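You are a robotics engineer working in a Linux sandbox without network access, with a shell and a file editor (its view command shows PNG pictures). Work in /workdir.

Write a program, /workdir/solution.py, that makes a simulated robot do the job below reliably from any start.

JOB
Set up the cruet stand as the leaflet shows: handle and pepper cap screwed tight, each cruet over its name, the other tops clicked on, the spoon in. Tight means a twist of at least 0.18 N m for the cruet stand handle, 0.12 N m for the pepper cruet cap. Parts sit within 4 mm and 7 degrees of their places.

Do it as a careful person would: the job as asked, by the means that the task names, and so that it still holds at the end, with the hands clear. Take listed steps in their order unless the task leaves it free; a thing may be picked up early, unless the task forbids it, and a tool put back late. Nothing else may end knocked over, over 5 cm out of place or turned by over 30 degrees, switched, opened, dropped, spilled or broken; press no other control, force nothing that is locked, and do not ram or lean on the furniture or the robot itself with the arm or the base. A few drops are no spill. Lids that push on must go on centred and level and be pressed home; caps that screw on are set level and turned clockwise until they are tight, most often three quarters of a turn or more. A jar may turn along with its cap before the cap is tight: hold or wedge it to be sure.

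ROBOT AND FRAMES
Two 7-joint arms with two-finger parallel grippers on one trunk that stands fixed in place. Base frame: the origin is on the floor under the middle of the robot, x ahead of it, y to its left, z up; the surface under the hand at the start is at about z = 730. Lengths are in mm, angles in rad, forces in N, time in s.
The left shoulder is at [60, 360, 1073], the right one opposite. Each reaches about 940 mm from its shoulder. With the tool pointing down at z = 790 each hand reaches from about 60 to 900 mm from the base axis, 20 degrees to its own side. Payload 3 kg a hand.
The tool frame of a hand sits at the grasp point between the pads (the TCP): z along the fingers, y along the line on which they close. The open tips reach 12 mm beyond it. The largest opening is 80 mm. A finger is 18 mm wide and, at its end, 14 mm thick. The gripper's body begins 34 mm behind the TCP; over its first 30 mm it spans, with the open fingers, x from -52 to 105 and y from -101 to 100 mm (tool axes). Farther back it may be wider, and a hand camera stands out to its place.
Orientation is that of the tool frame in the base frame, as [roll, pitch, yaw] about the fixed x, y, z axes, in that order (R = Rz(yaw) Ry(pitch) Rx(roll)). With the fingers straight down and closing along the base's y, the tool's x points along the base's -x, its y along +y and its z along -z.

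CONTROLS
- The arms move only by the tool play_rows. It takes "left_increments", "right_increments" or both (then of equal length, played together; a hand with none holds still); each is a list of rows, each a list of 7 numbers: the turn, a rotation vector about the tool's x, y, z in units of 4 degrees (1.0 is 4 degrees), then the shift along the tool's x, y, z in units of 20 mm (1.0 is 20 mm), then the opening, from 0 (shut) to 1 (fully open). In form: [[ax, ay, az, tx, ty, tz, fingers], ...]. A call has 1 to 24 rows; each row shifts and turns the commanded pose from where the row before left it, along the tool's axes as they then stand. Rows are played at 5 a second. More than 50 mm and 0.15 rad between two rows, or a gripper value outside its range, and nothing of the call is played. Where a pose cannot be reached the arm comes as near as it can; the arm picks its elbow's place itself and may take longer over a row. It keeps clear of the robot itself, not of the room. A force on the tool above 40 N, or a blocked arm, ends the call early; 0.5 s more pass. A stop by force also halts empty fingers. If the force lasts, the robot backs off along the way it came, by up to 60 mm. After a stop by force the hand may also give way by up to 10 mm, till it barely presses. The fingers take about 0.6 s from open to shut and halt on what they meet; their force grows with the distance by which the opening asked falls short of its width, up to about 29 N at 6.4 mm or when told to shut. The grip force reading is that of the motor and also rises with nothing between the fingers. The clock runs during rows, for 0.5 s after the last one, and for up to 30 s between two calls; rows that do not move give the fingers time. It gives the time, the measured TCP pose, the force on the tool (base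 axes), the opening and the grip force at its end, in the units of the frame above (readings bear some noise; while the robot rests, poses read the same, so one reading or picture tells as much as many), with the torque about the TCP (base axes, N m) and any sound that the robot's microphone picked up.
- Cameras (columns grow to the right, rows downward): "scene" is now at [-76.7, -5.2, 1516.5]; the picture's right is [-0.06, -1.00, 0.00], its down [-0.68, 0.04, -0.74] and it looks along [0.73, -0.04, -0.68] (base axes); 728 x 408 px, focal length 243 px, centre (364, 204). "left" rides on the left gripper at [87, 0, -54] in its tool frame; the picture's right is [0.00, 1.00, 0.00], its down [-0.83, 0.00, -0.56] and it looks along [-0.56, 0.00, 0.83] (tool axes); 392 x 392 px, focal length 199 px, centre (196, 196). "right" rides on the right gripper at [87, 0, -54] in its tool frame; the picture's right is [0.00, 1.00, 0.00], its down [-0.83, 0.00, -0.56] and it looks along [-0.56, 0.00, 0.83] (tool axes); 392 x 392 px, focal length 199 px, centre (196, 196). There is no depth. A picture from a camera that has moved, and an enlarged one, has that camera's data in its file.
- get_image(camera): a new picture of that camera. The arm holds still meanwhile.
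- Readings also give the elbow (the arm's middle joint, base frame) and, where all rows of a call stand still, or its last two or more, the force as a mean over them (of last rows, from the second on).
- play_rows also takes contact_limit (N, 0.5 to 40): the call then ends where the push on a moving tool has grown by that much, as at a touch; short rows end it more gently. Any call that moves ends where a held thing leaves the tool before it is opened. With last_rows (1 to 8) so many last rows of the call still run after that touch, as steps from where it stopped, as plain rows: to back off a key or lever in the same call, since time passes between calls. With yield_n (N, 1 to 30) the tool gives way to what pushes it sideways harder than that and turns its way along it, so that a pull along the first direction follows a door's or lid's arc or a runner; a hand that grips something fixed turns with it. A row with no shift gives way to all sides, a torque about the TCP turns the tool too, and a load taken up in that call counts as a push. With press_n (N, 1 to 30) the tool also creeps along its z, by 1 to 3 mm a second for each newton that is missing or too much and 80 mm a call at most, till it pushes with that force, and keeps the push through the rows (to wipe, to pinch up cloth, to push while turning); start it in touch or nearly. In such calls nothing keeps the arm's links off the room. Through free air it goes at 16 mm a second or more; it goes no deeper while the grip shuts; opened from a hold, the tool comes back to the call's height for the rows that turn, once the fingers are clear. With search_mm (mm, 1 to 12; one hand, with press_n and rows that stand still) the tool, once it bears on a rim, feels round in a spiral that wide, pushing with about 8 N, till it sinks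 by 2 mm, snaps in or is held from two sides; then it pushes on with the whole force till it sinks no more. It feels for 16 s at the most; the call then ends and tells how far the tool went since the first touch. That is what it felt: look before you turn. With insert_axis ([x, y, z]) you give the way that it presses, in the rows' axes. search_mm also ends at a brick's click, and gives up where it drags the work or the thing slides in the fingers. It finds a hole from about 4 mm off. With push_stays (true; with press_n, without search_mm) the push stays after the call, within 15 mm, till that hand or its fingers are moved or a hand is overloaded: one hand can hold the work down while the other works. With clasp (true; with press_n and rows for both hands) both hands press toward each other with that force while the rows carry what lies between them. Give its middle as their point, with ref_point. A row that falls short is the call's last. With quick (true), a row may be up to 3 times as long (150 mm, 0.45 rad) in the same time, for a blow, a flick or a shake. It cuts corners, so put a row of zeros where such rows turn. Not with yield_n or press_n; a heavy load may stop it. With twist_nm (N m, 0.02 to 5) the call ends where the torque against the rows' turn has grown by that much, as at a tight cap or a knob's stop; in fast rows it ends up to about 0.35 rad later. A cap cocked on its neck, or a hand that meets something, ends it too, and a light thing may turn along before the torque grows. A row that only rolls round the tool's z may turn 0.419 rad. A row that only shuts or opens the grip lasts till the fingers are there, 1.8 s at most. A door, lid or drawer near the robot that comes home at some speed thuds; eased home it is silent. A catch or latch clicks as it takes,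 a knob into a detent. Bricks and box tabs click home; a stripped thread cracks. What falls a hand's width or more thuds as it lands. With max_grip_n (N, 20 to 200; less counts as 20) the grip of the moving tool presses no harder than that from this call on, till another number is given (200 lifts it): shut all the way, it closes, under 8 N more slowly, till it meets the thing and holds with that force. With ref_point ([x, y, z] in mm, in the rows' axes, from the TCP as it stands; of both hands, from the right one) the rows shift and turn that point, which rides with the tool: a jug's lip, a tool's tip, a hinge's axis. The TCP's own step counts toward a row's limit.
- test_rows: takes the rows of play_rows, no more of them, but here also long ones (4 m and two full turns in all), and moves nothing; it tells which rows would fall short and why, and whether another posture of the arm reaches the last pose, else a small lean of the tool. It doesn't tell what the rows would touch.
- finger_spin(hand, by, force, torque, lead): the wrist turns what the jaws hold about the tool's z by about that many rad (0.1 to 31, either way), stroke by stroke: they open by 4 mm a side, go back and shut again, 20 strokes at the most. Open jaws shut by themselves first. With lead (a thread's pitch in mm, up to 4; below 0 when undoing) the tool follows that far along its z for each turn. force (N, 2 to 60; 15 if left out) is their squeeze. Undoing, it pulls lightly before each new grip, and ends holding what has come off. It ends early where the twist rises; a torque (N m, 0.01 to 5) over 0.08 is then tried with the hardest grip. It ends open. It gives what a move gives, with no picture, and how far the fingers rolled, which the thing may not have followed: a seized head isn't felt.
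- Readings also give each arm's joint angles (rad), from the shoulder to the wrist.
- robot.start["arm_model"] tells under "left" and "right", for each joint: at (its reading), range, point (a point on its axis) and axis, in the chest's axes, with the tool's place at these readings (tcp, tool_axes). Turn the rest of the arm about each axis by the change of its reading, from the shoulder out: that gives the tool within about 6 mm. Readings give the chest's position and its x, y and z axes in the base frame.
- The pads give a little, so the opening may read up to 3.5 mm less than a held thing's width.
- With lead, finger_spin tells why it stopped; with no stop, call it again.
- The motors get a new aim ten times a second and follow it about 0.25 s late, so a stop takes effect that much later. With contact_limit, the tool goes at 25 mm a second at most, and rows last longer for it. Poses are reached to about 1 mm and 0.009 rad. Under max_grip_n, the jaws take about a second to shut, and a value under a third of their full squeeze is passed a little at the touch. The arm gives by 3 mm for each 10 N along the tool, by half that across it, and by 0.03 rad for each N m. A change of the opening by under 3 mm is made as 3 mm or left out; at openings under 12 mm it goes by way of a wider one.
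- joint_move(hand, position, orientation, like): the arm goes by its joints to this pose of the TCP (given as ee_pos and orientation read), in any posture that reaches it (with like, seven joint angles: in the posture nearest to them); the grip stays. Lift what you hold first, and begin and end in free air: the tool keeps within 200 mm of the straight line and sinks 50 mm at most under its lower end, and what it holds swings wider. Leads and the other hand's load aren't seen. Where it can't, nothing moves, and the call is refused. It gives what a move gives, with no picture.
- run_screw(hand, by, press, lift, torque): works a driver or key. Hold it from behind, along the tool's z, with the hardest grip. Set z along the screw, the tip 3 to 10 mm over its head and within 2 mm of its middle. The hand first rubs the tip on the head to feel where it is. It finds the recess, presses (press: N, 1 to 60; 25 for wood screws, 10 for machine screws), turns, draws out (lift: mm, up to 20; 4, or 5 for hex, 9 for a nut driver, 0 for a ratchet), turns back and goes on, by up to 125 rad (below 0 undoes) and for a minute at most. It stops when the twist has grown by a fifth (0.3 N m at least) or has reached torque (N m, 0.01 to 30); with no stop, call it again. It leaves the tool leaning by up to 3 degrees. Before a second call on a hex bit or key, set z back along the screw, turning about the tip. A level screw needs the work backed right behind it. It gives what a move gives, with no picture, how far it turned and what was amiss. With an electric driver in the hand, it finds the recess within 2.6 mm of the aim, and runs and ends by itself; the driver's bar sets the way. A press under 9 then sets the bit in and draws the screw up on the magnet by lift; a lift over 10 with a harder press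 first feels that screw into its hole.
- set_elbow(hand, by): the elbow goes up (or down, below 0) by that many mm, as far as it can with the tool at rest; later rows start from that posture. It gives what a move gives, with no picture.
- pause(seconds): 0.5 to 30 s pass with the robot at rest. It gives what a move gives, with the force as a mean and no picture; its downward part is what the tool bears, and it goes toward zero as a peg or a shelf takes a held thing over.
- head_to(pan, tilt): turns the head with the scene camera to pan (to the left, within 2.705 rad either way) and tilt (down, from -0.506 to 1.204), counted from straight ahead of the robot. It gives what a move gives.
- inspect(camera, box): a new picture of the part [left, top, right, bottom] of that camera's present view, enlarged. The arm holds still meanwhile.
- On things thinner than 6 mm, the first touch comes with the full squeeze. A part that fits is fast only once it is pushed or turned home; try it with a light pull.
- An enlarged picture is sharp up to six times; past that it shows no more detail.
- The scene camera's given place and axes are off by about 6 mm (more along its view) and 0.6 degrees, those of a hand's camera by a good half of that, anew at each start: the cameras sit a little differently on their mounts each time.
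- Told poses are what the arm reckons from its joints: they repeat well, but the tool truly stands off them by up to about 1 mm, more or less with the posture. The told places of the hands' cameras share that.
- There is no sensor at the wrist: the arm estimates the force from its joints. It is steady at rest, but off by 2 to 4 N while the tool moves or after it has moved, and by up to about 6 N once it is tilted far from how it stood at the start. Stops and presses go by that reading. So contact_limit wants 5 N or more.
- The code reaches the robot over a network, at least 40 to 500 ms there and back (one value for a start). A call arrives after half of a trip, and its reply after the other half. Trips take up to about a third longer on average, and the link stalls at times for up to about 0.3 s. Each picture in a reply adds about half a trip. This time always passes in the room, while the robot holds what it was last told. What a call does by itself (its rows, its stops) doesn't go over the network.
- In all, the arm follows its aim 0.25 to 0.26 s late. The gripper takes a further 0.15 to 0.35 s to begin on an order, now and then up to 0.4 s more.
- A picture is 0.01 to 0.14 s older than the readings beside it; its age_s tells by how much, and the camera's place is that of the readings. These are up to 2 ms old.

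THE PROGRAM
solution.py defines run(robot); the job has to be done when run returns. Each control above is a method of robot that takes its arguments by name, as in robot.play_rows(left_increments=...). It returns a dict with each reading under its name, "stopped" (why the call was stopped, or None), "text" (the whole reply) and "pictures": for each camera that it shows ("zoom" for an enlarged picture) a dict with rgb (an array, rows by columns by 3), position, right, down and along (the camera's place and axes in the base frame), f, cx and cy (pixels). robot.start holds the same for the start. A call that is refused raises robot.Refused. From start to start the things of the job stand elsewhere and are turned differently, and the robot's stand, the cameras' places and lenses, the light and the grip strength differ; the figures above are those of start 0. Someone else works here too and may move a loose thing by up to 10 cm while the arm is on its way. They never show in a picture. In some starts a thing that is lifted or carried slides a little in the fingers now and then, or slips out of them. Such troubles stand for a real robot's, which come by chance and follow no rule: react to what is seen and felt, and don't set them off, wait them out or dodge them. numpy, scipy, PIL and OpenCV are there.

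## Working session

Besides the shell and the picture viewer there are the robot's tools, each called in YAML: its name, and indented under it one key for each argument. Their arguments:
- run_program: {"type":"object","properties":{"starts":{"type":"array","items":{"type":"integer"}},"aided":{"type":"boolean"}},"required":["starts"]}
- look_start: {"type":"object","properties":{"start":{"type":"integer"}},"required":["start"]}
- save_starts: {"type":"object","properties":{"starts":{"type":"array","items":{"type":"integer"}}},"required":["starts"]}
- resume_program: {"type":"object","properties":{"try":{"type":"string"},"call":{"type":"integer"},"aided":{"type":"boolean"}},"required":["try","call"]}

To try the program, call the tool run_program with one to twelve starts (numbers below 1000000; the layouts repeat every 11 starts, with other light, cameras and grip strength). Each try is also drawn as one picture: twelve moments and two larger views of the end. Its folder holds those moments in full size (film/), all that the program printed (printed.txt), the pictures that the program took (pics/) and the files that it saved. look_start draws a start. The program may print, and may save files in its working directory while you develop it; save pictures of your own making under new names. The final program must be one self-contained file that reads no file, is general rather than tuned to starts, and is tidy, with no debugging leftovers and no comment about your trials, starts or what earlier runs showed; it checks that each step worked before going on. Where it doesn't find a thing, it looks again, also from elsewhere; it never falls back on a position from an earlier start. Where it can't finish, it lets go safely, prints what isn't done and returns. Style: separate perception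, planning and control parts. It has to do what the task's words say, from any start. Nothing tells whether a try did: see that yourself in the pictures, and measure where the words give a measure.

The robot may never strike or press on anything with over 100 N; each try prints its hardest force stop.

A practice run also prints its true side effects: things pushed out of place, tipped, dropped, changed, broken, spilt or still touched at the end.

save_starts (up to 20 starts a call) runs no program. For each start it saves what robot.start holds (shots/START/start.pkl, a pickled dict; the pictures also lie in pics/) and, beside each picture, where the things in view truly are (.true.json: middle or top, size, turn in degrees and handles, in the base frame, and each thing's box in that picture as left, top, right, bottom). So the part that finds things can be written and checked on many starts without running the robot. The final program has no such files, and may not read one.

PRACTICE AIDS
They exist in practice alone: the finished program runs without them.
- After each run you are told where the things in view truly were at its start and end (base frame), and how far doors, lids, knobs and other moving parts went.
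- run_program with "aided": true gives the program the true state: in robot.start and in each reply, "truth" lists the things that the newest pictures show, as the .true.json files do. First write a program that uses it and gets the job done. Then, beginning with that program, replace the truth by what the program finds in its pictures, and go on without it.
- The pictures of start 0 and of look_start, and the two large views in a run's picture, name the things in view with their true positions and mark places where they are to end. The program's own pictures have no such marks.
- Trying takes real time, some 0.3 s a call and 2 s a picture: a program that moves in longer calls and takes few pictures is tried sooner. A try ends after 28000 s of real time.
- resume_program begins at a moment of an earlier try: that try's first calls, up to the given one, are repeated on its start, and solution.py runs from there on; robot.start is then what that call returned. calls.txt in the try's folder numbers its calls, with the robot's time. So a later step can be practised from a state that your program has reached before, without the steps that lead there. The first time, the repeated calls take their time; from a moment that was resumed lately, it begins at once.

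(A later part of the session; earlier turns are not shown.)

```bash
cd /workdir && wc -l src/* && cat src/a_geometry.py && cat src/b_parts.py
```

```text
   352 src/a_geometry.py
   140 src/b_parts.py
   539 src/c_perception.py
   471 src/d_planning.py
   196 src/e_control.py
   392 src/f_handling.py
   214 src/g_job.py
  2304 total
"""Sets up a cruet stand with two arms and their hand cameras.

The program has five parts: geometry and the shapes of the things, perception
(outlines of those shapes fitted to pictures), planning (grasps, put-down spots
and ways that keep clear of everything), control (the robot's calls) and the job
itself.  Lengths are in mm, angles in degrees unless a name says otherwise, and
poses are 4 x 4 matrices in the base frame.
"""
from collections import Counter, namedtuple
from contextlib import suppress
from copy import copy
from functools import partial
from itertools import compress, islice, product

import cv2
import numpy as np
from scipy.spatial.transform import Rotation

# =============================================================================
# Geometry
# =============================================================================

X, Y, UP = np.eye(3)


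def unit(v):
    v = np.asarray(v, float)
    return v / (np.linalg.norm(v, axis=-1, keepdims=True) + 1e-12)


def dot(a, b):
    return (a * b).sum(-1)


def pose_of(rotation=np.eye(3), position=(0, 0, 0)):
    rotation, position = np.asarray(rotation), np.asarray(position)
    pose = np.zeros(np.broadcast_shapes(rotation.shape[:-2], position.shape[:-1]) + (4, 4))
    pose[..., :3, :3], pose[..., :3, 3], pose[..., 3, 3] = rotation, position, 1
    return pose


def shift(*vector):
    return pose_of(position=np.hstack(vector))


def turn(axis, angle, about=(0, 0, 0)):
    """The turn by an angle (or several) round an axis through a point."""
    vector = np.multiply.outer(np.radians(angle), axis)
    rotation = Rotation.from_rotvec(vector).as_matrix()
    return pose_of(rotation, about - rotation @ np.asarray(about, float))


def inverse(pose):
    rotation = np.swapaxes(pose[..., :3, :3], -1, -2)
    return pose_of(rotation, -(rotation @ pose[..., :3, 3:])[..., 0])


def carry(pose, points):
    return np.asarray(points) @ np.swapaxes(pose[..., :3, :3], -1, -2) + (
        pose[:3, 3] if pose.ndim == 2 else pose[..., None, :3, 3])


def aligning(a, b):
    """The shortest turn that takes direction a to direction b."""
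    axis = np.cross(a, b)
    return turn(unit(axis) if np.linalg.norm(axis) > 1e-6 else X, angle_between(a, b))


def angle_between(a, b):
    return np.degrees(np.arccos(np.clip(dot(unit(a), unit(b)), -1, 1)))


def heading(vector):
    return np.degrees(np.arctan2(vector[..., 1], vector[..., 0]))


def wrap(angle, period=360.0):
    return (angle + period / 2) % period - period / 2


def step_between(a, b):
    """The shift (base axes) and the rotation vector (a's axes, rad) from pose a to pose b."""
    return b[:3, 3] - a[:3, 3], Rotation.from_matrix(a[:3, :3].T @ b[:3, :3]).as_rotvec()


def subdivide(poses, length, angle):
    """Poses along a chain of straight pieces, at most that far apart, without the first."""
    chain = []
    for a, b in zip(poses, poses[1:]):
        move, spin = step_between(a, b)
        count = int(np.ceil(max(np.linalg.norm(move) / length,
                                np.degrees(np.linalg.norm(spin)) / angle, 1e-6)))
        parts = np.arange(1, count + 1)[:, None] / count
        chain.extend(pose_of(a[:3, :3] @ Rotation.from_rotvec(parts * spin).as_matrix(),
                             a[:3, 3] + parts * move))
    return np.array(chain)


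def raised(pose, height):
    return shift(0, 0, height) @ pose


def drawn_back(tool, length):
    return tool @ shift(0, 0, -length)


def pointing(azimuth, lean, roll=0):
    """A tool whose fingers lean from straight down toward an azimuth.

    With roll 0 the camera is on the low, near side; with roll 180 on the high, far side.
    """
    return turn(UP, azimuth) @ turn(Y, 180 - np.asarray(lean)) @ turn(UP, roll)


def placed(pose, position):
    return pose_of(pose[..., :3, :3], position)


# =============================================================================
# Shapes
# =============================================================================

YELLOW, RED, JET, BLACK, GREY, CREAM, BLUE, STEEL, WOOD, BAIZE, CLEAR = range(11)

# Where two faces meet: point, direction, both normals, the way across, both colours, length.
Seams = namedtuple("Seams", "point tangent normal_a normal_b across colour_a colour_b length")
# What a camera sees of the seams: `inside` is the colour on the side that `outward` leaves.
Outline = namedtuple("Outline", "point outward inside length")


def joined(records):
    return type(records[0])(*map(np.concatenate, zip(*records)))


def selected(record, which):
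    return type(record)(*(field[which] for field in record))


class Turned:
    """A round solid, from its profile: (radius, height, colour of the next stretch) points."""

    CELL, RIM = 0.25, 4.0

    def __init__(self, profile, place=np.eye(4)):
        self.place = place
        self.corners = np.array([p[:2] for p in profile], float)
        self.colours = []
        for p in profile[:-1]:
            self.colours.append(p[2] if len(p) > 2 else self.colours[-1])
        self.opaque = any(colour != CLEAR for colour in self.colours)
        self.low = np.array([0, self.corners[:, 1].min() - self.RIM])
        self.high = self.corners.max(0) + self.RIM
        cells = np.stack(np.meshgrid(*(np.arange(a, b + 1, self.CELL)
                                       for a, b in zip(self.low, self.high)), indexing="ij"), -1)
        nearest, inside = np.inf, False
        for a, b in zip(self.corners, np.roll(self.corners, -1, 0)):
            if a[0] or b[0]:
                along = np.clip((cells - a) @ (b - a) / (dot(b - a, b - a) + 1e-9), 0, 1)
                nearest = np.minimum(nearest, np.linalg.norm(
                    cells - a - along[..., None] * (b - a), axis=-1))
            if a[1] != b[1]:
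                crossing = a[0] + (cells[..., 1] - a[1]) * (b[0] - a[0]) / (b[1] - a[1])
                inside = inside ^ (((a[1] > cells[..., 1]) != (b[1] > cells[..., 1]))
                                   & (cells[..., 0] < crossing))
        self.table = np.where(inside, -nearest, nearest).astype(np.float32)

    def distance(self, points):
        flat = np.stack([np.hypot(points[..., 0], points[..., 1]), points[..., 2]], -1)
        near = np.clip(flat, self.low, self.high)
        cell = ((near - self.low) / self.CELL + 0.5).astype(int)
        value, beyond = self.table[cell[..., 0], cell[..., 1]], np.linalg.norm(flat - near, axis=-1)
        return np.where(beyond > 0, np.hypot(value, beyond), value)

    @staticmethod
    def spun(flat, angles):
        return np.stack([flat[0] * np.cos(angles), flat[0] * np.sin(angles),
                         np.full_like(angles, flat[1])], -1)

    def stations(self, spacing):
        """Points along the profile, with the number of their stretch and their length."""
        for i, (a, b) in enumerate(zip(self.corners, self.corners[1:])):
            count = int(np.ceil(np.linalg.norm(b - a) / spacing))
            for k in range(count):
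                yield a + (b - a) * (k + 0.5) / count, i, np.linalg.norm(b - a) / count

    def surface(self, spacing):
        rings = [*self.corners, *(flat for flat, _, length in self.stations(spacing)
                                  if length > spacing / 2)]
        return np.concatenate([
            self.spun(flat, np.linspace(0, 2 * np.pi, 1 + int(6.3 * flat[0] / spacing), False))
            for flat in rings])

    def seams(self):
        runs = unit(np.diff(self.corners, axis=0))
        normals = runs[:, ::-1] * [1, -1]
        closed = np.allclose(self.corners[0], self.corners[-1])
        found = []

        def add(flat, angles, a, b, spread, length):
            same = np.ones(len(angles))
            along, around = self.spun(runs[a] + runs[b], angles), self.spun(X, angles + np.pi / 2)
            tangent, across = (unit(along), around) if spread else (around, along)
            found.append(Seams(
                self.spun(flat, angles), tangent, self.spun(normals[a], angles - spread),
                self.spun(normals[b], angles + spread), across,
                same.astype(int) * self.colours[a], same.astype(int) * self.colours[b],
                same * length))

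        for i in range(0 if closed else 1, len(runs)):
            radius = self.corners[i, 0]
            angles = np.linspace(0, 2 * np.pi, int(np.clip(3 * radius, 8, 90)), False)
            add(self.corners[i], angles, i - 1, i, 0, 2 * np.pi * radius / len(angles))
        angles = np.linspace(0, 2 * np.pi, 48, False)
        for flat, i, length in self.stations(2.5):
            if abs(runs[i, 1]) > 0.05:
                add(flat, angles, i, i, np.pi / 48, length)
        return joined(found)


class Block:
    """A box between two corners; without a colour it takes up room but is not seen."""

    def __init__(self, low, high, colour=None, place=np.eye(4)):
        self.place = place @ shift(np.add(low, high) / 2)
        self.half, self.colour = np.abs(np.subtract(high, low)) / 2, colour
        self.opaque = colour is not None

    def distance(self, points):
        out = np.abs(points) - self.half
        return np.linalg.norm(np.maximum(out, 0), axis=-1) + np.minimum(out.max(-1), 0)

    def surface(self, spacing):
        spacing = max(spacing, self.half.max() / 20)
        grid = np.stack(np.meshgrid(*(np.linspace(-h, h, 2 + int(2 * h / spacing))
                                      for h in self.half)), -1).reshape(-1, 3)
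        return grid[self.distance(grid) > -1e-6]

    def seams(self):
        found = []
        for along in range(3):
            tangent, a, b = np.roll(np.eye(3), -along, 0)
            count = int(np.clip(self.half[along], 1, 60))
            stations = (np.arange(count)[:, None] + 0.5) / count * 2 - 1
            for side_a, side_b in ((a, b), (a, -b), (-a, b), (-a, -b)):
                same = np.ones((count, 1))
                found.append(Seams(
                    (stations * tangent + side_a + side_b) * self.half, same * tangent,
                    same * side_a, same * side_b, same * (side_b - side_a),
                    *[np.full(count, self.colour if self.opaque else CLEAR)] * 2,
                    np.full(count, 2 * self.half[along] / count * self.opaque)))
        return joined(found)


class Shape:
    """A rigid thing made of solids; z is its axis and its foot is at z = 0.

    Its vagueness is how much thinner or thicker it may look: polished steel fades at its sides.
    """

    def __init__(self, *solids, is_round=False, vagueness=0.1):
        self.solids, self.is_round, self.vagueness = solids, is_round, vagueness
        self.frames = [inverse(solid.place) for solid in solids]
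        self.points = np.concatenate([carry(s.place, s.surface(3.5)) for s in solids])
        self.centre = (self.points.min(0) + self.points.max(0)) / 2 * (UP if is_round else 1)
        self.radius = np.linalg.norm(self.points - self.centre, axis=1).max()
        self.corners = np.array(list(product(*zip(self.points.min(0), self.points.max(0)))))
        seams = []
        for solid in solids:
            own, rotation = solid.seams(), solid.place[:3, :3].T
            seams.append(Seams(carry(solid.place, own.point),
                               *(vector @ rotation for vector in own[1:5]), *own[5:]))
        self.seams = joined(seams)
        self.coloured = self.seams.point[self.seams.colour_a != CLEAR]
        self.known_outlines = {}

    def distance(self, points, opaque_only=False):
        return np.min([solid.distance(carry(frame, points))
                       for solid, frame in zip(self.solids, self.frames)
                       if solid.opaque or not opaque_only], 0)

    def blocks(self, origins, rays, limit=np.inf, margin=-0.3):
        """Which of the rays come within a margin of the opaque part of the shape."""
        offset = self.centre - origins
        along = dot(offset, rays)
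        chord = (self.radius + margin) ** 2 - dot(offset, offset) + along ** 2
        half = np.sqrt(np.maximum(chord, 0))
        reach, end = np.maximum(along - half, 1.5), np.minimum(along + half, limit)
        origins, hit = origins + 0 * rays, np.zeros(len(rays), bool)
        live = np.flatnonzero((chord > 0) & (reach < end))
        while len(live):
            gap = self.distance(origins[live] + reach[live, None] * rays[live], True) - margin
            hit[live[gap < 0]] = True
            reach[live] += np.maximum(gap, 1.5)
            live = live[~hit[live] & (reach[live] < end[live])]
        return hit

    def outline(self, eye, up):
        """The silhouettes and colour borders seen from a point, all in the shape's own frame.

        Steel that mirrors what lies below it has no colour of its own.
        """
        s, ray, sides = self.seams, unit(eye - self.seams.point), []
        for normal, colour in ((s.normal_a, s.colour_a), (s.normal_b, s.colour_b)):
            facing = dot(ray, normal)
            dark = (colour == STEEL) & (2 * facing * (normal @ up) - ray @ up < -0.45)
            sides += [facing > 0, np.where(dark, CLEAR, colour)]
        front_a, colour_a, front_b, colour_b = sides
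        rim = front_a != front_b
        first = np.where(rim, front_a, colour_a < colour_b)
        border = front_a & front_b & (colour_a != colour_b)
        crease = front_a & front_b & (dot(s.normal_a, s.normal_b) < 0.75) & (s.colour_a < STEEL)
        keep = (rim | border | crease) & (s.length > 0)
        inside = np.where(rim | border, np.where(first, colour_a, colour_b), CLEAR)[keep]
        s, rim, first, ray = selected(s, keep), rim[keep], first[keep], ray[keep]
        normal = np.cross(s.tangent, ray)
        away = np.where(rim, dot(normal, s.normal_a + s.normal_b),
                        dot(normal, s.across) * np.where(first, 1, -1))
        lines = Outline(s.point, unit(normal) * np.sign(away)[:, None], inside,
                        s.length * np.linalg.norm(normal, axis=1))
        hidden = self.blocks(lines.point, ray)
        hidden |= rim & self.blocks(lines.point + 0.8 * lines.outward, -ray)
        return selected(lines, ~hidden)

    def rough_outline(self, direction, up, count=56):
        """Evenly spread points of the coloured outline from afar; kept for the next time."""
        spin = turn(UP, heading(direction) * self.is_round)[:3, :3]
        key = tuple(np.round(direction @ spin * 5)), tuple(np.round(up @ spin * 2))
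        if key not in self.known_outlines:
            lines = self.outline(self.centre + 2000 * unit(key[0]), unit(key[1]))
            total = np.cumsum(lines.length * np.where(lines.inside == CLEAR, 0.001, 1))
            marks = (np.arange(count) + 0.5) / count * total[-1]
            self.known_outlines[key] = selected(lines, np.searchsorted(total, marks))
        point, outward, colour, _ = self.known_outlines[key]
        return point @ spin.T, outward @ spin.T, colour


Body = namedtuple("Body", "shape pose")


def assembled(pose, bodies):
    """One body out of several, with its own frame at a pose."""
    solids = []
    for body in bodies:
        for solid in map(copy, body.shape.solids):
            solid.place = inverse(pose) @ body.pose @ solid.place
            solids.append(solid)
    return Body(Shape(*solids), pose)


def lowered(shape, pose, floor):
    """The pose moved straight down, or up, till the shape touches a floor."""
    return raised(pose, floor - carry(pose, shape.points)[:, 2].min())


# =============================================================================
# The things of the job, and the gripper
# =============================================================================

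PITCH = 28.28           # each name lies this far from the post, along and across the base
PLATE = 14.0            # height of the base's plate
BOARD_THICKNESS = 12.0
TABLE_HEIGHT = 730.0    # roughly; the pictures tell it exactly
CRUETS = ("oil cruet", "vinegar cruet", "pepper cruet", "mustard cruet")
TOPS = ("oil stopper", "vinegar stopper", "mustard lid")
ORDER = ("frame", "handle", *CRUETS, *TOPS, "spoon")
NAMES = {"oil cruet": (YELLOW, 1, 1), "pepper cruet": (BLACK, 1, -1),
         "mustard cruet": (CREAM, -1, 1), "vinegar cruet": (RED, -1, -1)}


def spot(radius, colour, x, y, z):
    return Turned([(radius + 0.5, 0, STEEL), (radius, 0, colour), (0, 0)], shift(x, y, z))


def cruet(colour, band, level, *glass):
    filling = Turned([(0, 3, colour), (level, 3), (level, 40, CLEAR), (19.1, 40, band),
                      (19.1, 50, CLEAR), (level, 50, colour), (0, 50)])
    return filling, Turned([(0, 0, CLEAR), (17.5, 0), (19, 1.5), (19, 52), *glass])


def stopper(colour, *head):
    return Turned([(0, 0, colour), (4.5, 0), (6.15, 1.7), (6.15, 12), (10, 12), (10, 14.5),
                   (5, 15.5), *head])


def cap(z=0.0):
    holes = [(0, 0)] + [(5.5 * np.cos(a), 5.5 * np.sin(a)) for a in np.arange(6) * np.pi / 3]
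    return (Turned([(0, 12, STEEL), (14, 12), (14, 0), (17, 0), (17, 14), (15.5, 19.5),
                    (12, 23.5), (8, 26), (0, 26)], shift(0, 0, z)),
            *(spot(1.2, BLACK, x, y, z + 26) for x, y in holes))


def holder(inner, outer, height, x, y):
    return Turned([(inner, 0, WOOD), (outer, 0), (outer, height), (inner, height), (inner, 0)],
                  shift(x, y, BOARD_THICKNESS))


BOTTLE_NECK = (10.5, 68), (10.5, 84), (7.7, 84), (6.5, 82.5), (6.5, 68), (0, 68)
PEPPER = cruet(GREY, JET, 18.6, (13.5, 58), (13.5, 70), (0, 70))
RING = [(19.7, 0, STEEL), (23.5, 0), (23.5, 7.2), (20.7, 7.2), (19.7, 6.2), (19.7, 0)]
BOW = [(19.4 + 3.8 * np.cos(a), 3.8 * np.sin(a), STEEL) for a in np.linspace(0, 2 * np.pi, 13)]

BASE = Shape(
    Turned([(0, 0, STEEL), (74, 0), (74, 6), (69, PLATE), (12, PLATE), (7.5, 22), (7.5, 38),
            (9, 45), (0, 45)]),
    Block((-5.5, -5.5, 45), (5.5, 5.5, 65), STEEL),
    Turned([(0, 65, STEEL), (3, 65), (3, 80), (0, 80)]),
    *(spot(17.85, colour, i * PITCH, j * PITCH, PLATE + 0.3) for colour, i, j in NAMES.values()))
TABLE = Shape(Block((-600, -900, -40), (600, 900, 0)))
BOARD = Shape(Block((-150, -370, 0), (150, 370, BOARD_THICKNESS), BAIZE))
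HOLDERS = Shape(holder(6.5, 14, 12, -60, 150), holder(6.5, 14, 12, -60, 220),
                holder(14.5, 20, 8, -60, -150), holder(6, 13, 44, -60, -310),
                holder(0, 2.5, 14, 100, -145))
LEAFLET = Shape(*(Block((0, -210, 0), (thickness, 210, length), colour,
                        turn(UP, side) @ shift(-96.5, 0, 0) @ turn(Y, 20))
                  for side in (0, 180) for thickness, length, colour in ((1, 282, CREAM), (20, 255, None))))

# anchor: a point deep in the part's colour.  bands: (from, to, radius) where it may be gripped.
# host and seat: what it goes on, and where.  depth: how far it goes in.
# tilts: how it usually rests.  spins: the sides from which it can be gripped.
# length: for a grip from end to end.  grain: how coarse the search for it may be.
Part = namedtuple("Part", "shape colour anchor tilts bands host seat depth spins length grain",
                  defaults=[(), None, None, 0, range(0, 360, 15), 0, 1])


def on_name(name, shape, anchor, *bands):
    _, i, j = NAMES[name]
    return Part(Shape(*shape, is_round=True, vagueness=0.3), shape[0].colours[0], anchor, (0, 90), bands,
                "base", shift(i * PITCH, j * PITCH, PLATE), 40)


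PARTS = {
    "board": Part(BOARD, BAIZE, (0, 0, 0), (0,), grain=7),
    "leaflet": Part(LEAFLET, CREAM, (-96.5, 0, 0), (0,), grain=6),
    "base": Part(BASE, YELLOW, (PITCH + 10, PITCH, PLATE), (0,)),
    "frame": Part(
        Shape(*(Block((5.8, -10.3, 0), (10.3, 10.3, 21), STEEL, turn(UP, 90 * k)) for k in range(4)),
              *(Turned(RING, shift(i * PITCH, j * PITCH, 0)) for _, i, j in NAMES.values()),
              vagueness=0.4),
        STEEL, (0, 8, 20), (0,), [(12, 21, 10.3)], "base", shift(0, 0, 45), 35, (0, 90, 180, 270)),
    "handle": Part(
        Shape(Turned([(0, 0, STEEL), (9, 0), (9, 22), (6.2, 28), (4.9, 36), (4.9, 55), (7.5, 66),
                      (3, 75), (0, 75)]),
              Turned(BOW, shift(0, 0, 92) @ turn(X, 90)), vagueness=0.5),
        STEEL, (0, 0, 12), (92,), [(1, 22, 9), (34, 56, 4.9)], "base",
        shift(0, 0, 68) @ turn(UP, 125), 12, (90, 270)),
    "oil cruet": on_name("oil cruet", cruet(YELLOW, YELLOW, 16.5, *BOTTLE_NECK), (0, 0, 40),
                         (2, 52, 19.1), (68, 84, 10.5)),
    "vinegar cruet": on_name("vinegar cruet", cruet(RED, RED, 16.5, *BOTTLE_NECK), (0, 0, 40),
                             (2, 52, 19.1), (68, 84, 10.5)),
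    "pepper cruet": on_name("pepper cruet", PEPPER, (0, 0, 40), (2, 52, 19.1), (58, 70, 13.5)),
    "mustard cruet": on_name(
        "mustard cruet", [Turned([(0, 0, CREAM), (17.5, 0), (19, 1.5), (19, 64), (15.5, 64),
                                  (14.5, 63, CLEAR), (14.5, 5), (0, 5)])], (17, 0, 60), (2, 64, 19)),
    "oil stopper": Part(
        Shape(stopper(YELLOW, (8.7, 18.5), (11.5, 24.5), (11.5, 31), (6, 37), (0, 37)),
              is_round=True),
        YELLOW, (0, 0, 27), (82, 0, 180), [(24.5, 31, 11.5), (1.7, 9, 6.15)], "oil cruet",
        shift(0, 0, 72), 12, length=37),
    "vinegar stopper": Part(
        Shape(stopper(RED, (10.5, 19), (10.5, 29), (2, 43), (0, 43)), is_round=True),
        RED, (0, 0, 24), (91, 0), [(19, 29, 10.5), (1.7, 9, 6.15)], "vinegar cruet",
        shift(0, 0, 72), 12, length=43),
    "pepper cap": Part(Shape(*cap(), vagueness=0.7), STEEL, (10, 0, 23), (0, 90), [(0, 14, 17)],
                       "pepper cruet", shift(0, 0, 66), 4),
    "mustard lid": Part(
        Shape(Turned([(5.2, 0, BLUE), (13, 0), (14, 1), (14, 5), (19, 5), (19, 14), (17, 16),
                      (7, 16), (5.2, 14.2), (5.2, 0)]), is_round=True),
        BLUE, (12, 0, 10), (0, 90, 180), [(5, 14, 19)], "mustard cruet", shift(0, 0, 59), 5),
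    "spoon": Part(
        Shape(Turned([(0, 0, STEEL), (1.5, 0), (4.2, 5), (4.2, 10), (1.7, 18), (1.7, 34),
                      (4.8, 37), (4.8, 42.5, CREAM), (8.5, 42.5), (8.5, 44.5), (6.4, 47),
                      (6.8, 64), (3, 68), (0, 68)]), is_round=True),
        CREAM, (0, 0, 55), (95,), [(47, 64, 6.7), (17, 33, 2.2), (4, 11, 4.2)], "mustard lid",
        shift(0, 0, -26.5), 42.5),
}
LOOSELY_CAPPED, CAPPED = (
    PARTS["pepper cruet"]._replace(shape=Shape(*PEPPER, *cap(z), is_round=True, vagueness=0.4),
                                   bands=[(2, 52, 19.1), (z, z + 14, 17)]) for z in (65, 60))

# In the tool frame; the finger is the one on the +y side, with its pad at y = 0.
FINGER = Shape(Block((-9, 0, -6), (9, 14, 12), BLACK), Block((-10, 0.5, -14), (10, 20, -6), BLACK),
               Block((-10.5, 1, -34), (10.5, 27, -14), BLACK))
PALM = Shape(Block((-21, -101, -70), (21, 101, -34), CREAM), Block((-32, -101, -107), (32, 101, -70)),
             Block((-52, -17, -77), (0, 17, -43)), Block((70, -20, -80), (105, 20, -45)),
             Block((0, -10, -100), (80, 10, -70)), Block((-44, -90, -165), (44, 90, -107)))


def gripper_bodies(tool, opening):
    return [Body(PALM, tool), *(Body(FINGER, tool @ turn(UP, side) @ shift(0, opening / 2, 0))
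                                for side in (0, 180))]
```

```bash
cd /workdir && cat src/c_perception.py
```

```text
# =============================================================================
# Perception
# =============================================================================

CREAM_LEVEL = np.array([215.0, 208.0, 190.0])
# How the hues look once the cream name disc reads CREAM_LEVEL: the mean and the spread of the
# logarithms of red over green and of green over blue.  Steel stands for all greys.
HUES = [(YELLOW, 0.18, 0.08, 1.20, 0.30), (YELLOW, 0.12, 0.08, 0.72, 0.13),
        (RED, 1.10, 0.35, 0.09, 0.09), (RED, 0.42, 0.15, 0.11, 0.07),
        (STEEL, 0.03, 0.06, 0.11, 0.085), (BLUE, -0.22, 0.15, -0.47, 0.18),
        (WOOD, 0.25, 0.06, 0.38, 0.06), (WOOD, 0.42, 0.09, 0.52, 0.09),
        (BAIZE, -0.37, 0.13, 0.28, 0.08)]


def colour_shares(rgb):
    """How well each pixel goes with each colour; brightness tells greys apart, and yellow from its glow."""
    r, g, b = np.moveaxis(np.log(rgb + np.float32(12)), -1, 0)
    shares = np.zeros((CLEAR + 1,) + r.shape, np.float32)
    for colour, warm, warm_spread, yellow, yellow_spread in HUES:
        off = ((r - g - warm) / warm_spread) ** 2 + ((g - b - yellow) / yellow_spread) ** 2
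        shares[colour] += (1 + off / 6) ** -4
    shares /= shares.sum(0)
    light = (r + g + b) / 3
    shares[YELLOW] *= np.interp(light, (3.6, 4.3), (0, 1))
    shares[JET] = (shares[STEEL] + shares[WOOD]) * np.interp(light, (3.8, 4.3), (1, 0))
    shares[BLACK] = shares[STEEL] * np.interp(light, (2.75, 3.15, 4.6, 5.1), (0, 1, 1, 0))
    shares[GREY] = shares[STEEL] * np.interp(light, (2.75, 3.15, 5.2, 5.5), (0, 1, 1, 0))
    shares[[STEEL, CREAM]] = shares[STEEL] * np.interp(light, (3.7, 4.5), (0, 1))
    return np.moveaxis(shares, 0, -1)


def sample(image, pixels):
    flat = pixels.reshape(-1, pixels.shape[-2], 2).astype(np.float32) - 0.5
    found = cv2.remap(image, flat, None, cv2.INTER_LINEAR, borderMode=cv2.BORDER_REPLICATE)
    return found.reshape(pixels.shape[:-1] + image.shape[2:])


def told_pose(picture):
    axes = np.stack([picture["right"], picture["down"], picture["along"]], 1)
    return pose_of(Rotation.from_matrix(axes).as_matrix(), picture["position"])


class Camera:
    """A hand's camera: its told place on the tool, how far that is off, and its colour gains."""

    def __init__(self, picture, tool):
        self.mount = inverse(tool) @ told_pose(picture)
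        self.f, self.size = picture["f"], len(picture["rgb"])
        self.error, self.gain = np.eye(4), np.ones(3, np.float32)


Edges = namedtuple("Edges", "point normal offset weight length")


class View:
    """One picture of a hand's camera."""

    def __init__(self, camera, picture, tool, opening, load=None):
        self.camera, self.tool, self.riders = camera, tool, gripper_bodies(tool, opening)
        if load:
            self.riders.append(Body(load.shape, tool @ load.pose))
        self.told, self.f = told_pose(picture), picture["f"]
        self.centre = np.array([picture["cx"], picture["cy"]])
        self.rgb = cv2.GaussianBlur(np.asarray(picture["rgb"], np.float32), None, 0.7)
        self.size, self.shares, self.masks = np.array(self.rgb.shape[1::-1]), None, {}

    @property
    def pose(self):
        return self.told @ self.camera.error

    def project(self, points):
        """The pixels of points, and how many pixels a millimetre takes there."""
        local = carry(inverse(self.pose), points)
        scale = self.f / np.maximum(local[..., 2:], 1)
        return local[..., :2] * scale + self.centre, scale[..., 0]

    def shows(self, points, border=3):
        pixels, _ = self.project(points)
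        return ((pixels > border) & (pixels < self.size - border)).all(-1)

    def meets(self, body, rays, limit, margin):
        eye = carry(inverse(body.pose), self.pose[:3, 3])
        return body.shape.blocks(eye, rays @ body.pose[:3, :3], limit, margin)

    def colour_map(self, bodies):
        """The colours' shares, all zero beyond the picture and where known things are."""
        if self.shares is None:
            self.shares = (colour_shares(self.rgb * self.camera.gain) * 255).astype(np.uint8)
            self.shares[..., CLEAR] = 255
        cells = np.stack(np.meshgrid(*(np.arange(2, n, 4) for n in self.size)), -1)
        rays = unit(np.dstack([(cells - self.centre) / self.f, np.ones(cells.shape[:2])]))
        rays, free = rays.reshape(-1, 3) @ self.pose[:3, :3].T, True
        for body in self.riders + bodies:
            key = body.shape, body.pose.tobytes()
            if key not in self.masks:
                self.masks[key] = self.meets(body, rays, np.inf, 1.0)
            free = free & ~self.masks[key]
        free = cv2.resize(free.reshape(cells.shape[:2]).astype(np.uint8), tuple(self.size))
        return np.pad(self.shares * free[..., None], ((1, 1), (1, 1), (0, 0)))

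    def visible_outline(self, body, bodies):
        lines = body.shape.outline(carry(inverse(body.pose), self.pose[:3, 3]), body.pose[2, :3])
        points = carry(body.pose, lines.point)
        rays = points - self.pose[:3, 3]
        seen = self.shows(points)
        for other in [rider for rider in self.riders if rider.shape is not body.shape] + bodies:
            seen &= ~self.meets(other, unit(rays), np.linalg.norm(rays, axis=1) - 2.5, 0.7)
        return selected(lines, seen)

    def edges(self, lines, pose, reach):
        """For each outline point, the best edge in the picture within a reach of it."""
        points, normals = carry(pose, lines.point), lines.outward @ pose[:3, :3].T
        pixels, scale = self.project(points)
        across = (self.project(points + normals)[0] - pixels)[:, None]
        pixel = 1 / scale[:, None]
        step = np.maximum(reach / 12, 0.35 * pixel)
        offsets = step * np.arange(-13, 14)
        fine, wide = np.maximum(step, 0.8 * pixel), np.maximum(step + 1.7 * pixel, 0.7)
        inner, before, after, outer = sample(self.rgb, pixels[:, None] + across * np.stack(
            [offsets + side for side in (-wide, -fine, fine, wide)])[..., None]) * self.camera.gain
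        slope = np.linalg.norm(after - before, axis=-1)
        contrast = np.linalg.norm(outer - inner, axis=-1) / (30 + (outer + inner).mean(-1) / 2)
        rows = np.arange(len(points))
        within, without = colour_shares(np.stack([inner, outer]))[:, rows, :, lines.inside].swapaxes(0, 1)
        plain = lines.inside[:, None] == CLEAR
        agreement = np.where(plain, 0.8, 0.1 + 0.3 * within + 0.6 * np.maximum(within - without, 0))
        merit = (agreement * contrast ** 2 / (contrast ** 2 + 0.15 ** 2))[:, 1:-1]
        merit *= (slope[:, 1:-1] >= slope[:, :-2]) & (slope[:, 1:-1] > slope[:, 2:])
        best = (merit * np.exp(-(offsets[:, 1:-1] / (reach + pixel)) ** 2)).argmax(1)
        a, b, c = (slope[rows, best + k] for k in range(3))
        peak = np.clip((a - c) / (2 * (a + c - 2 * b) - 1e-6), -0.5, 0.5)
        return Edges(points, normals, step[:, 0] * (best - 12 + peak), merit[rows, best],
                     lines.length * np.where(plain[:, 0], 0.35, 1))

    def noise(self, point):
        """How far an edge near a point may lie off for the picture's own reasons."""
        return 0.15 + (0.5 + 0.0012 * self.f) / self.project(point)[1]


def twist_rows(edges, about):
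    """How edges move along their normals for a shift (mm) and a turn (degrees) about a point."""
    return np.hstack([edges.normal, np.radians(np.cross(edges.point - about, edges.normal))])


def twisted(twist, about):
    size = np.linalg.norm(twist[3:])
    return shift(twist[:3]) @ turn(twist[3:] / (size + 1e-12), size, about)


def trust(edges, residual, tolerance):
    return edges.weight * edges.length / (1 + (residual / tolerance) ** 2) ** 2


Fit = namedtuple("Fit", "pose support seen")
LOOSE = (20, 20, 20, 25, 25, 25)
LEVEL = (20, 20, 1e-3, 1e-4, 1e-4, 25)
IN_HAND, SLIDING = (0.8, 0.7, 0.8, 0.4, 0.8, 0.4), (3, 0.7, 3, 0.7, 5, 0.7)
SEATED, UNSURE = (0.6, 0.6, 0.3, 0.5, 0.5, 0.5), (1.5, 1.5, 2, 2, 2, 2)
FAR, NEAR = (6, 4, 2.5, 1.5, 1), (2.5, 1.5, 1)
NOTHING = Fit(None, 0, 0)
LEAST_SUPPORT, STAND_SUPPORT, STRAY_SUPPORT = 0.2, 0.32, 0.38
CLEAR_EVIDENCE, SOME_EVIDENCE = 1.35, 1.15
FLOORS = np.array([0, 6, 12, 17])


def fit(body, views, bodies, spread=LOOSE, reaches=FAR, axes=np.eye(3), about=None):
    """Moves a body till its outline lies on the pictures' edges.

    `spread` tells how far it may shift along and turn about the given axes.  The result's
    support is the part of the visible outline that has an edge; `seen` is that outline's length.
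    """
    shape, pose = body
    about = carry(pose, shape.centre) if about is None else about
    prior = np.zeros((8, 7))
    prior[:6, :6] = np.kron(np.eye(2), axes.T) / np.reshape(spread, (6, 1))
    prior[6, 6] = 1 / shape.vagueness
    prior[7, 3:6] = pose[:3, 2] * 10 * shape.is_round
    state, support, seen = np.zeros(7), 0, 0
    for reach in reaches:
        found = [(view, view.visible_outline(Body(shape, pose), bodies)) for view in views
                 if view.shows(about, -shape.radius * view.project(about)[1])]
        found = [(view.edges(lines, pose, reach), view.noise(about))
                 for view, lines in found if len(lines.point)]
        if not found:
            return Fit(body.pose, 0, 0)
        edges = joined([edges for edges, _ in found])
        noise = np.concatenate([np.full(len(e.point), noise) for e, noise in found])
        rows = np.hstack([twist_rows(edges, about + state[:3]), np.ones((len(noise), 1))])
        change = np.append(np.zeros(6), state[6])
        for _ in range(5):
            weight = trust(edges, edges.offset - rows @ change, 0.6 * reach + noise) / noise ** 2 / 10
            known = np.append(state[:6], 0)
            change = np.linalg.solve(rows.T * weight @ rows + prior.T @ prior,
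                                     rows.T * weight @ edges.offset - prior.T @ prior @ known)
        pose = twisted(change[:6], about + state[:3]) @ pose
        state, seen = known + change, edges.length.sum()
        support = trust(edges, edges.offset - rows @ change, 3 * noise).sum() / seen
    return Fit(pose, support, seen)


def rough_places(part, views, bodies, region, floors, count):
    """The poses at rest within a region that match the pictures' colours best, some for each tilt."""
    shape, grain, maps = part.shape, part.grain, [view.colour_map(bodies) for view in views]

    def read(k, pixels, moves, colour):
        """The shares of a colour and whether they are known, for each move of the pixels."""
        column, row = (np.clip(np.add.outer(*(np.clip(v[..., i], -9e3, 9e3).astype(np.int16)
                                              for v in (moves + 1, pixels + 0.5))),
                               0, maps[k].shape[1 - i] - 1) for i in (0, 1))
        index = (row.astype(np.int32) * maps[k].shape[1] + column) * (CLEAR + 1)
        return maps[k].take(index + np.int32(colour)), maps[k].take(index + CLEAR) > 0

    def scores(group, turns):
        middle, gain, looks = group.mean(0), 0, np.zeros((len(group), len(turns)))
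        for k, view in enumerate(views):
            if view.shows(middle, -shape.radius * view.project(middle)[1]):
                toward = unit(view.pose[:3, 3] - middle)
                points, outward, colours = map(
                    np.array, zip(*(shape.rough_outline(toward @ r, r[2]) for r in turns)))
                (inside, known_in), (outside, known_out) = (read(k, view.project(
                    middle + (points + side * grain * outward - part.anchor) @ turns.swapaxes(1, 2)
                )[0], view.project(group)[0] - view.project(middle)[0], colours)
                    for side in (-1.6, 2.2))
                known = known_in & known_out
                gain += (known * (inside.astype(np.int16) - outside)).mean(-1) / 255
                looks += known.mean(-1)
        return gain / (looks + 0.5)

    grid = np.stack(np.meshgrid(*(np.arange(a, b, 2.0 * grain) for a, b in zip(*region)), [0]), -1)
    kept = []
    for tilt in part.tilts:
        steps = 1 if shape.is_round and tilt % 180 == 0 else int(np.clip(1.6 * shape.radius, 24, 96))
        turns = (turn(UP, np.arange(steps) * 360 / steps) @ turn(X, tilt))[:, :3, :3]
        height = -((shape.points - part.anchor) @ turns[0, 2]).min()
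        anchors = np.concatenate([grid.reshape(-1, 3) + (floor + height) * UP for floor in floors])
        if grain == 1:
            votes, looks = np.sum([read(k, np.zeros(2), view.project(anchors)[0], part.colour)
                                   for k, view in enumerate(views)], 0)
            votes = votes / 255 / (looks + 0.3)
            anchors = anchors[np.argsort(-votes)[:min((votes > 0.35).sum(), 8000)]]
        cells, found, distinct = anchors[:, :2] // (40 * np.sqrt(grain)) @ (1, 1000), [], []
        for cell in np.unique(cells):
            group = anchors[cells == cell]
            table = scores(group, turns)
            i, j = np.unravel_index(np.argsort(-table, None)[:40], table.shape)
            found += zip(table[i, j], pose_of(turns[j], group[i] - turns[j] @ part.anchor))
        for score, pose in sorted(found, key=lambda entry: -entry[0]):
            if len(distinct) < count and all(apart(shape, pose, old) > 10 * grain for _, old in distinct):
                distinct.append((score, pose))
        kept += distinct
    least = max([0.02] + [0.4 * score for score, _ in kept])
    return [pose for score, pose in kept if score > least]


def apart(shape, a, b):
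    """How far the ends of a shape's axis lie from each other in two poses."""
    ends = [(0, 0, 0), 2 * shape.centre * UP]
    return np.linalg.norm(carry(a, ends) - carry(b, ends), axis=1).max()


def gap(body, bodies):
    """The least distance from a body to the others; below zero where it reaches into them."""
    points = carry(body.pose, body.shape.points)
    return min((shape.distance(carry(inverse(pose), points)).min() for shape, pose in bodies),
               default=np.inf)


def fit_resting(part, pose, views, bodies, board, reaches=FAR):
    """Fits a part as it usually rests on the ground, or freely if that explains clearly more."""
    shape, ground = part.shape, [Body(BOARD, board), Body(TABLE, board)]
    free = fit(Body(shape, pose), views, bodies, LOOSE, reaches)
    fits = [free._replace(support=free.support * 0.8 - 0.01 * abs(
        gap(Body(shape, free.pose), bodies + ground)))]
    for start in (free.pose, pose):
        axis, centre = start[:3, 2], carry(start, shape.centre)
        tilt = min(part.tilts, key=lambda usual: abs(usual - angle_between(axis, UP)))
        level = turn(UP, heading(np.cross(UP, axis) if tilt % 180 else start[:3, 0])) @ turn(X, tilt)
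        level = lowered(shape, placed(level, centre - carry(level, shape.centre)),
                        floor_under(centre, board))
        rest = fit(Body(shape, level), views, bodies, LEVEL, reaches[1:])
        if gap(Body(shape, rest.pose), bodies + ground) > -2:
            fits.append(rest._replace(support=rest.support * (1 if tilt == part.tilts[0] else 0.9)))
            if rest.support > fits[0].support:
                break
    return max(fits, key=merit)


def floor_under(point, board):
    """The height of the board's or the table's top at a point."""
    on_board = (np.abs(carry(inverse(board), point)[:2]) < BOARD.solids[0].half[:2]).all()
    return board[2, 3] + BOARD_THICKNESS * on_board


def merit(found):
    return found.support * found.seen ** 0.3


def balance(camera, view, base):
    """Sets a camera's colour gains from the cream name disc."""
    _, i, j = NAMES["mustard cruet"]
    ring = Turned.spun([12, PLATE], np.arange(40) * np.pi / 20) + (i * PITCH, j * PITCH, 0)
    camera.gain = (CREAM_LEVEL / np.percentile(
        sample(view.rgb, view.project(carry(base, ring))[0]), 65, 0)).astype(np.float32)


def calibrate(camera, views, base):
    """Fits a camera's mount and the base's pose to pictures of the names from several sides.

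    Gives the base's pose, and whether all the pictures agree with it.
    """
    prior = np.diag(1 / np.array([50, 50, 6, 1e-4, 1e-4, 20, 4, 4, 4, 0.5, 0.5, 0.5]) ** 2)
    camera.error, state = np.eye(4), np.zeros(12)
    for reach in (12, 8, 5, 3, 2, 1.5, 1):
        found, rows = [], []
        for view in views:
            lines = view.visible_outline(Body(BASE, base), [])
            found.append(view.edges(selected(lines, lines.inside != STEEL), base, reach))
            rows.append(np.hstack([twist_rows(found[-1], base[:3, 3]), -twist_rows(
                found[-1], view.pose[:3, 3]) @ np.kron(np.eye(2), view.pose[:3, :3])]))
        edges, rows, change = joined(found), np.vstack(rows), np.zeros(12)
        for _ in range(4):
            weight = trust(edges, edges.offset - rows @ change, reach + 0.5) / 2
            change = np.linalg.solve(rows.T * weight @ rows + prior,
                                     rows.T * weight @ edges.offset - prior @ state)
        base = twisted(change[:6], base[:3, 3]) @ base
        camera.error, state = camera.error @ twisted(change[6:], np.zeros(3)), state + change
    fits = [fit(Body(BASE, base), [view], [], LEVEL, FAR) for view in views]
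    return base, all(apart(BASE, one.pose, base) < 3 and one.support > 0.3 for one in fits)


def find_large(name, views, bodies, region, floor):
    """The best fit of the base, the board or the leaflet, which all stand level."""
    part = PARTS[name]
    return max((fit(Body(part.shape, pose), views, bodies, LEVEL, (20, 10) * (part.grain > 1) + FAR)
                for pose in rough_places(part, views, bodies, region, [floor], 3)),
               key=merit, default=NOTHING)


def square(centre, reach):
    return centre[:2] - reach, centre[:2] + reach


# grip: the part's pose in the tool frame.  taken: that pose when it was gripped, or last slid.
Held = namedtuple("Held", "name hand width grip taken")


class Scene:
    """What is known of where the things are."""

    def __init__(self):
        self.parts, self.poses, self.held = dict(PARTS), {}, None
        self.on_stand, self.supports = ["base"], {}

    def body(self, name):
        return Body(self.parts[name].shape, self.poses[name])

    def centre(self, name):
        return carry(self.poses[name], self.parts[name].shape.centre)

    def load(self, hand):
        """What a hand holds, in its tool frame."""
        held = self.held
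        return Body(self.parts[held.name].shape, held.grip) if held and held.hand == hand else None

    def loose(self):
        return [name for name in self.poses if self.parts[name].host and name not in self.on_stand]

    def fixed(self, *shapes):
        return [Body(shape, self.poses["board"]) for shape in shapes if "board" in self.poses]

    def things(self, *without):
        """Everything that rests on the board or the table."""
        without += ("board", self.held and self.held.name)
        return self.fixed(HOLDERS) + [self.body(name) for name in self.poses if name not in without]

    def obstacles(self, *without):
        return self.things(*without) + self.fixed(BOARD, TABLE)

    def seat(self, name):
        part = self.parts[name]
        return self.poses[part.host] @ part.seat

    def hold(self, name, hand, width, grip):
        self.held = Held(name, hand, width, grip, grip)

    def drop(self, tool):
        """Notes that the held part has left the hand, and so lies somewhere below."""
        name, pose = self.held.name, tool @ self.held.grip
        floor = floor_under(pose[:3, 3], self.poses["board"])
        self.poses[name], self.held = lowered(self.parts[name].shape, pose, floor), None

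    def uncap(self):
        """Notes that the hand holds the pepper cap alone, and that its cruet has to be looked for."""
        name, held = "pepper cruet", self.held
        self.parts[name] = PARTS[name]
        self.poses["pepper cap"] = self.seat("pepper cap")
        self.hold("pepper cap", held.hand, held.width, held.grip @ PARTS["pepper cap"].seat)
        del self.poses[name]

    def move_stand(self, pose):
        change = pose @ inverse(self.poses["base"])
        self.poses.update({name: change @ self.poses[name] for name in self.on_stand})

    def refit_board(self, views):
        board = self.poses["board"]
        self.poses["board"] = fit(assembled(board, self.fixed(BOARD, HOLDERS)), views, [], LEVEL).pose

    def standing(self, name):
        """An upright thing as it stands on the ground; the base comes with all that is on it."""
        names = self.on_stand if name == "base" else [name]
        shape, pose = assembled(self.poses[name], map(self.body, names)) if names[1:] else self.body(name)
        floor = floor_under(pose[:3, 3], self.poses["board"])
        return Body(shape, raised(pose, floor - pose[2, 3])), self.things(*names)

    def track(self, name, views):
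        """Fits an upright thing near its last place, and tells whether the last picture shows it there.

        Seen from the side, its height is left a little free: there an arm's own error shows most.
        """
        body, bodies = self.standing(name)
        steep = unit(views[-1].pose[:3, 3] - self.centre(name))[2]
        found = fit(body, views, bodies, (*LEVEL[:2], 2.3 - 2 * steep ** 2, *LEVEL[3:]))
        last = fit(Body(body.shape, found.pose), views[-1:], bodies, UNSURE, NEAR)
        moved = apart(body.shape, found.pose, body.pose) > 5
        if (found.support < (STAND_SUPPORT if moved else LEAST_SUPPORT)
                or last.support < LEAST_SUPPORT and last.seen > 0.6 * found.seen / len(views)):
            return False
        if name == "base":
            self.move_stand(found.pose)
        self.poses[name] = found.pose
        return True

    def find_stand(self, views):
        """Searches round the stand's last place for it."""
        (shape, base), bodies = self.standing("base")
        part = PARTS["base"]._replace(shape=shape, grain=2)
        starts = rough_places(part, views, bodies, square(base[:3, 3], 180), [base[2, 3]], 4)
        found = max((fit(Body(shape, pose), views, bodies, LEVEL, (10,) + FAR)
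                     for pose in [base, *starts]), key=merit)
        if found.support > STAND_SUPPORT:
            self.move_stand(found.pose)
        return found.support > STAND_SUPPORT

    def search(self, part, views, bodies, region, guesses=(), leaning=False):
        """The best fit of a part at rest within a region; it may also lean on something."""
        board, searched = self.poses["board"], part._replace(tilts=part.tilts + (30, 60, 110) * leaning)
        starts = rough_places(searched, views, bodies, region, board[2, 3] + FLOORS, 3)
        best = max((fit_resting(part, pose, views, bodies, board) for pose in [*starts, *guesses]),
                   key=merit, default=NOTHING)
        if best.support and abs(best.pose[2, 2]) < 0.7:
            ends = carry(best.pose, part.shape.coloured)
            end_for_end = turn(UP, 180, (ends.min(0) + ends.max(0)) / 2) @ best.pose
            best = max(best, fit_resting(part, end_for_end, views, bodies, board), key=merit)
        return best

    def find(self, name, views, region, leaning=False):
        """Searches a region for a loose part, and tells whether it is there."""
        found = self.search(self.parts[name], views, self.things(name), region,
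                            [self.poses[name]] if name in self.poses else [], leaning)
        if found.support > LEAST_SUPPORT:
            self.poses[name], self.supports[name] = found.pose, found.support
        return found.support > LEAST_SUPPORT

    def still_there(self, name, views):
        """Whether a loose part shows as well as it did, unless the pictures hardly show its place."""
        found = fit(self.body(name), views, self.things(name), LEVEL, NEAR)
        return (found.seen < 5 * self.parts[name].shape.radius
                or found.support > 0.6 * self.supports.get(name, 0.4))

    def refit(self, name, views):
        """Refines a loose part's pose, and tells whether the last picture still shows it there."""
        part, bodies = self.parts[name], self.things(name)
        last = max((fit(self.body(name), views[-1:], bodies, *how)
                    for how in ((UNSURE, NEAR), (LEVEL, FAR))), key=merit)
        if (last.support < max(LEAST_SUPPORT, 0.5 * self.supports.get(name, 0))
                or apart(part.shape, last.pose, self.poses[name]) > 6):
            return False
        self.poses[name] = fit_resting(part, last.pose, views, bodies, self.poses["board"]).pose
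        return True

    def looks_otherwise(self, name, views):
        """Whether another way of lying there explains the pictures clearly better."""
        part, pose, bodies = self.parts[name], self.poses[name], self.things(name)
        other = self.search(part, views, bodies, square(carry(pose, part.anchor), 30))
        return (merit(other) > 1.15 * merit(fit(self.body(name), views, bodies, UNSURE, NEAR))
                and apart(part.shape, other.pose, pose) > 10)

    def track_host(self, name, views):
        """Fits a part that is to take another one, and tells whether it is still there."""
        there = self.track("base" if name in self.on_stand else name, views)
        if there and name in self.on_stand[1:]:
            self.poses[name] = fit(Body(self.parts[name].shape, self.seat(name)), views,
                                   self.things(name), SEATED, NEAR).pose
        return there

    def is_seated(self, name, views, tolerance):
        """Fits a part at its seat, and tells whether it sits there."""
        shape, seat = self.parts[name].shape, self.seat(name)
        found = fit(Body(shape, seat), views, self.things(name), UNSURE)
        there = found.support > LEAST_SUPPORT
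        seated = there and apart(shape, found.pose, seat) < tolerance + 4 * shape.vagueness
        self.poses[name] = seat if seated else found.pose if there else self.poses[name]
        return seated

    def notice_strays(self, views):
        """Takes those parts off the stand's list that clearly show somewhere else."""
        for name in self.on_stand[1:]:
            seated = fit(self.body(name), views, self.things(name), UNSURE)
            found = self.search(self.parts[name], views, self.things(), square(self.centre(name), 250))
            if (found.support > max(STRAY_SUPPORT, seated.support)
                    and found.seen > 8 * self.parts[name].shape.radius):
                self.on_stand.remove(name)
                self.poses[name] = found.pose

    def refit_held(self, view, evidence=CLEAR_EVIDENCE):
        """Fits the held part to a picture.  It counts as having slid only if that fits better by a
        factor, and never when it is seen along its axis, where a slide hardly shows.
        """
        held, tool = self.held, view.tool
        shape, down = self.parts[held.name].shape, -UP + tool[2, 1] * tool[:3, 1]
        pose = tool @ held.taken

        def fitted(slide, spread):
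            return fit(Body(shape, shift(slide * down) @ pose), [view], [], spread, FAR,
                       tool[:3, :3], tool[:3, 3])

        best = firm = fitted(0, IN_HAND)
        sight = unit(carry(pose, shape.centre) - view.pose[:3, 3])
        for slide in range(0, 40, 8) if abs(sight @ pose[:3, 2]) < 0.92 else ():
            found = fitted(slide, SLIDING)
            if found.support > max(LEAST_SUPPORT, evidence * best.support):
                best = found
            if best.support > 0.8 * self.supports.get(held.name, 0.4) or angle_between(sight, down) < 25:
                break
        if best.support > LEAST_SUPPORT:
            grip = inverse(tool) @ best.pose
            self.held = held._replace(grip=grip, taken=held.taken if best is firm else grip)
        self.poses[held.name] = tool @ self.held.grip
        return best
```

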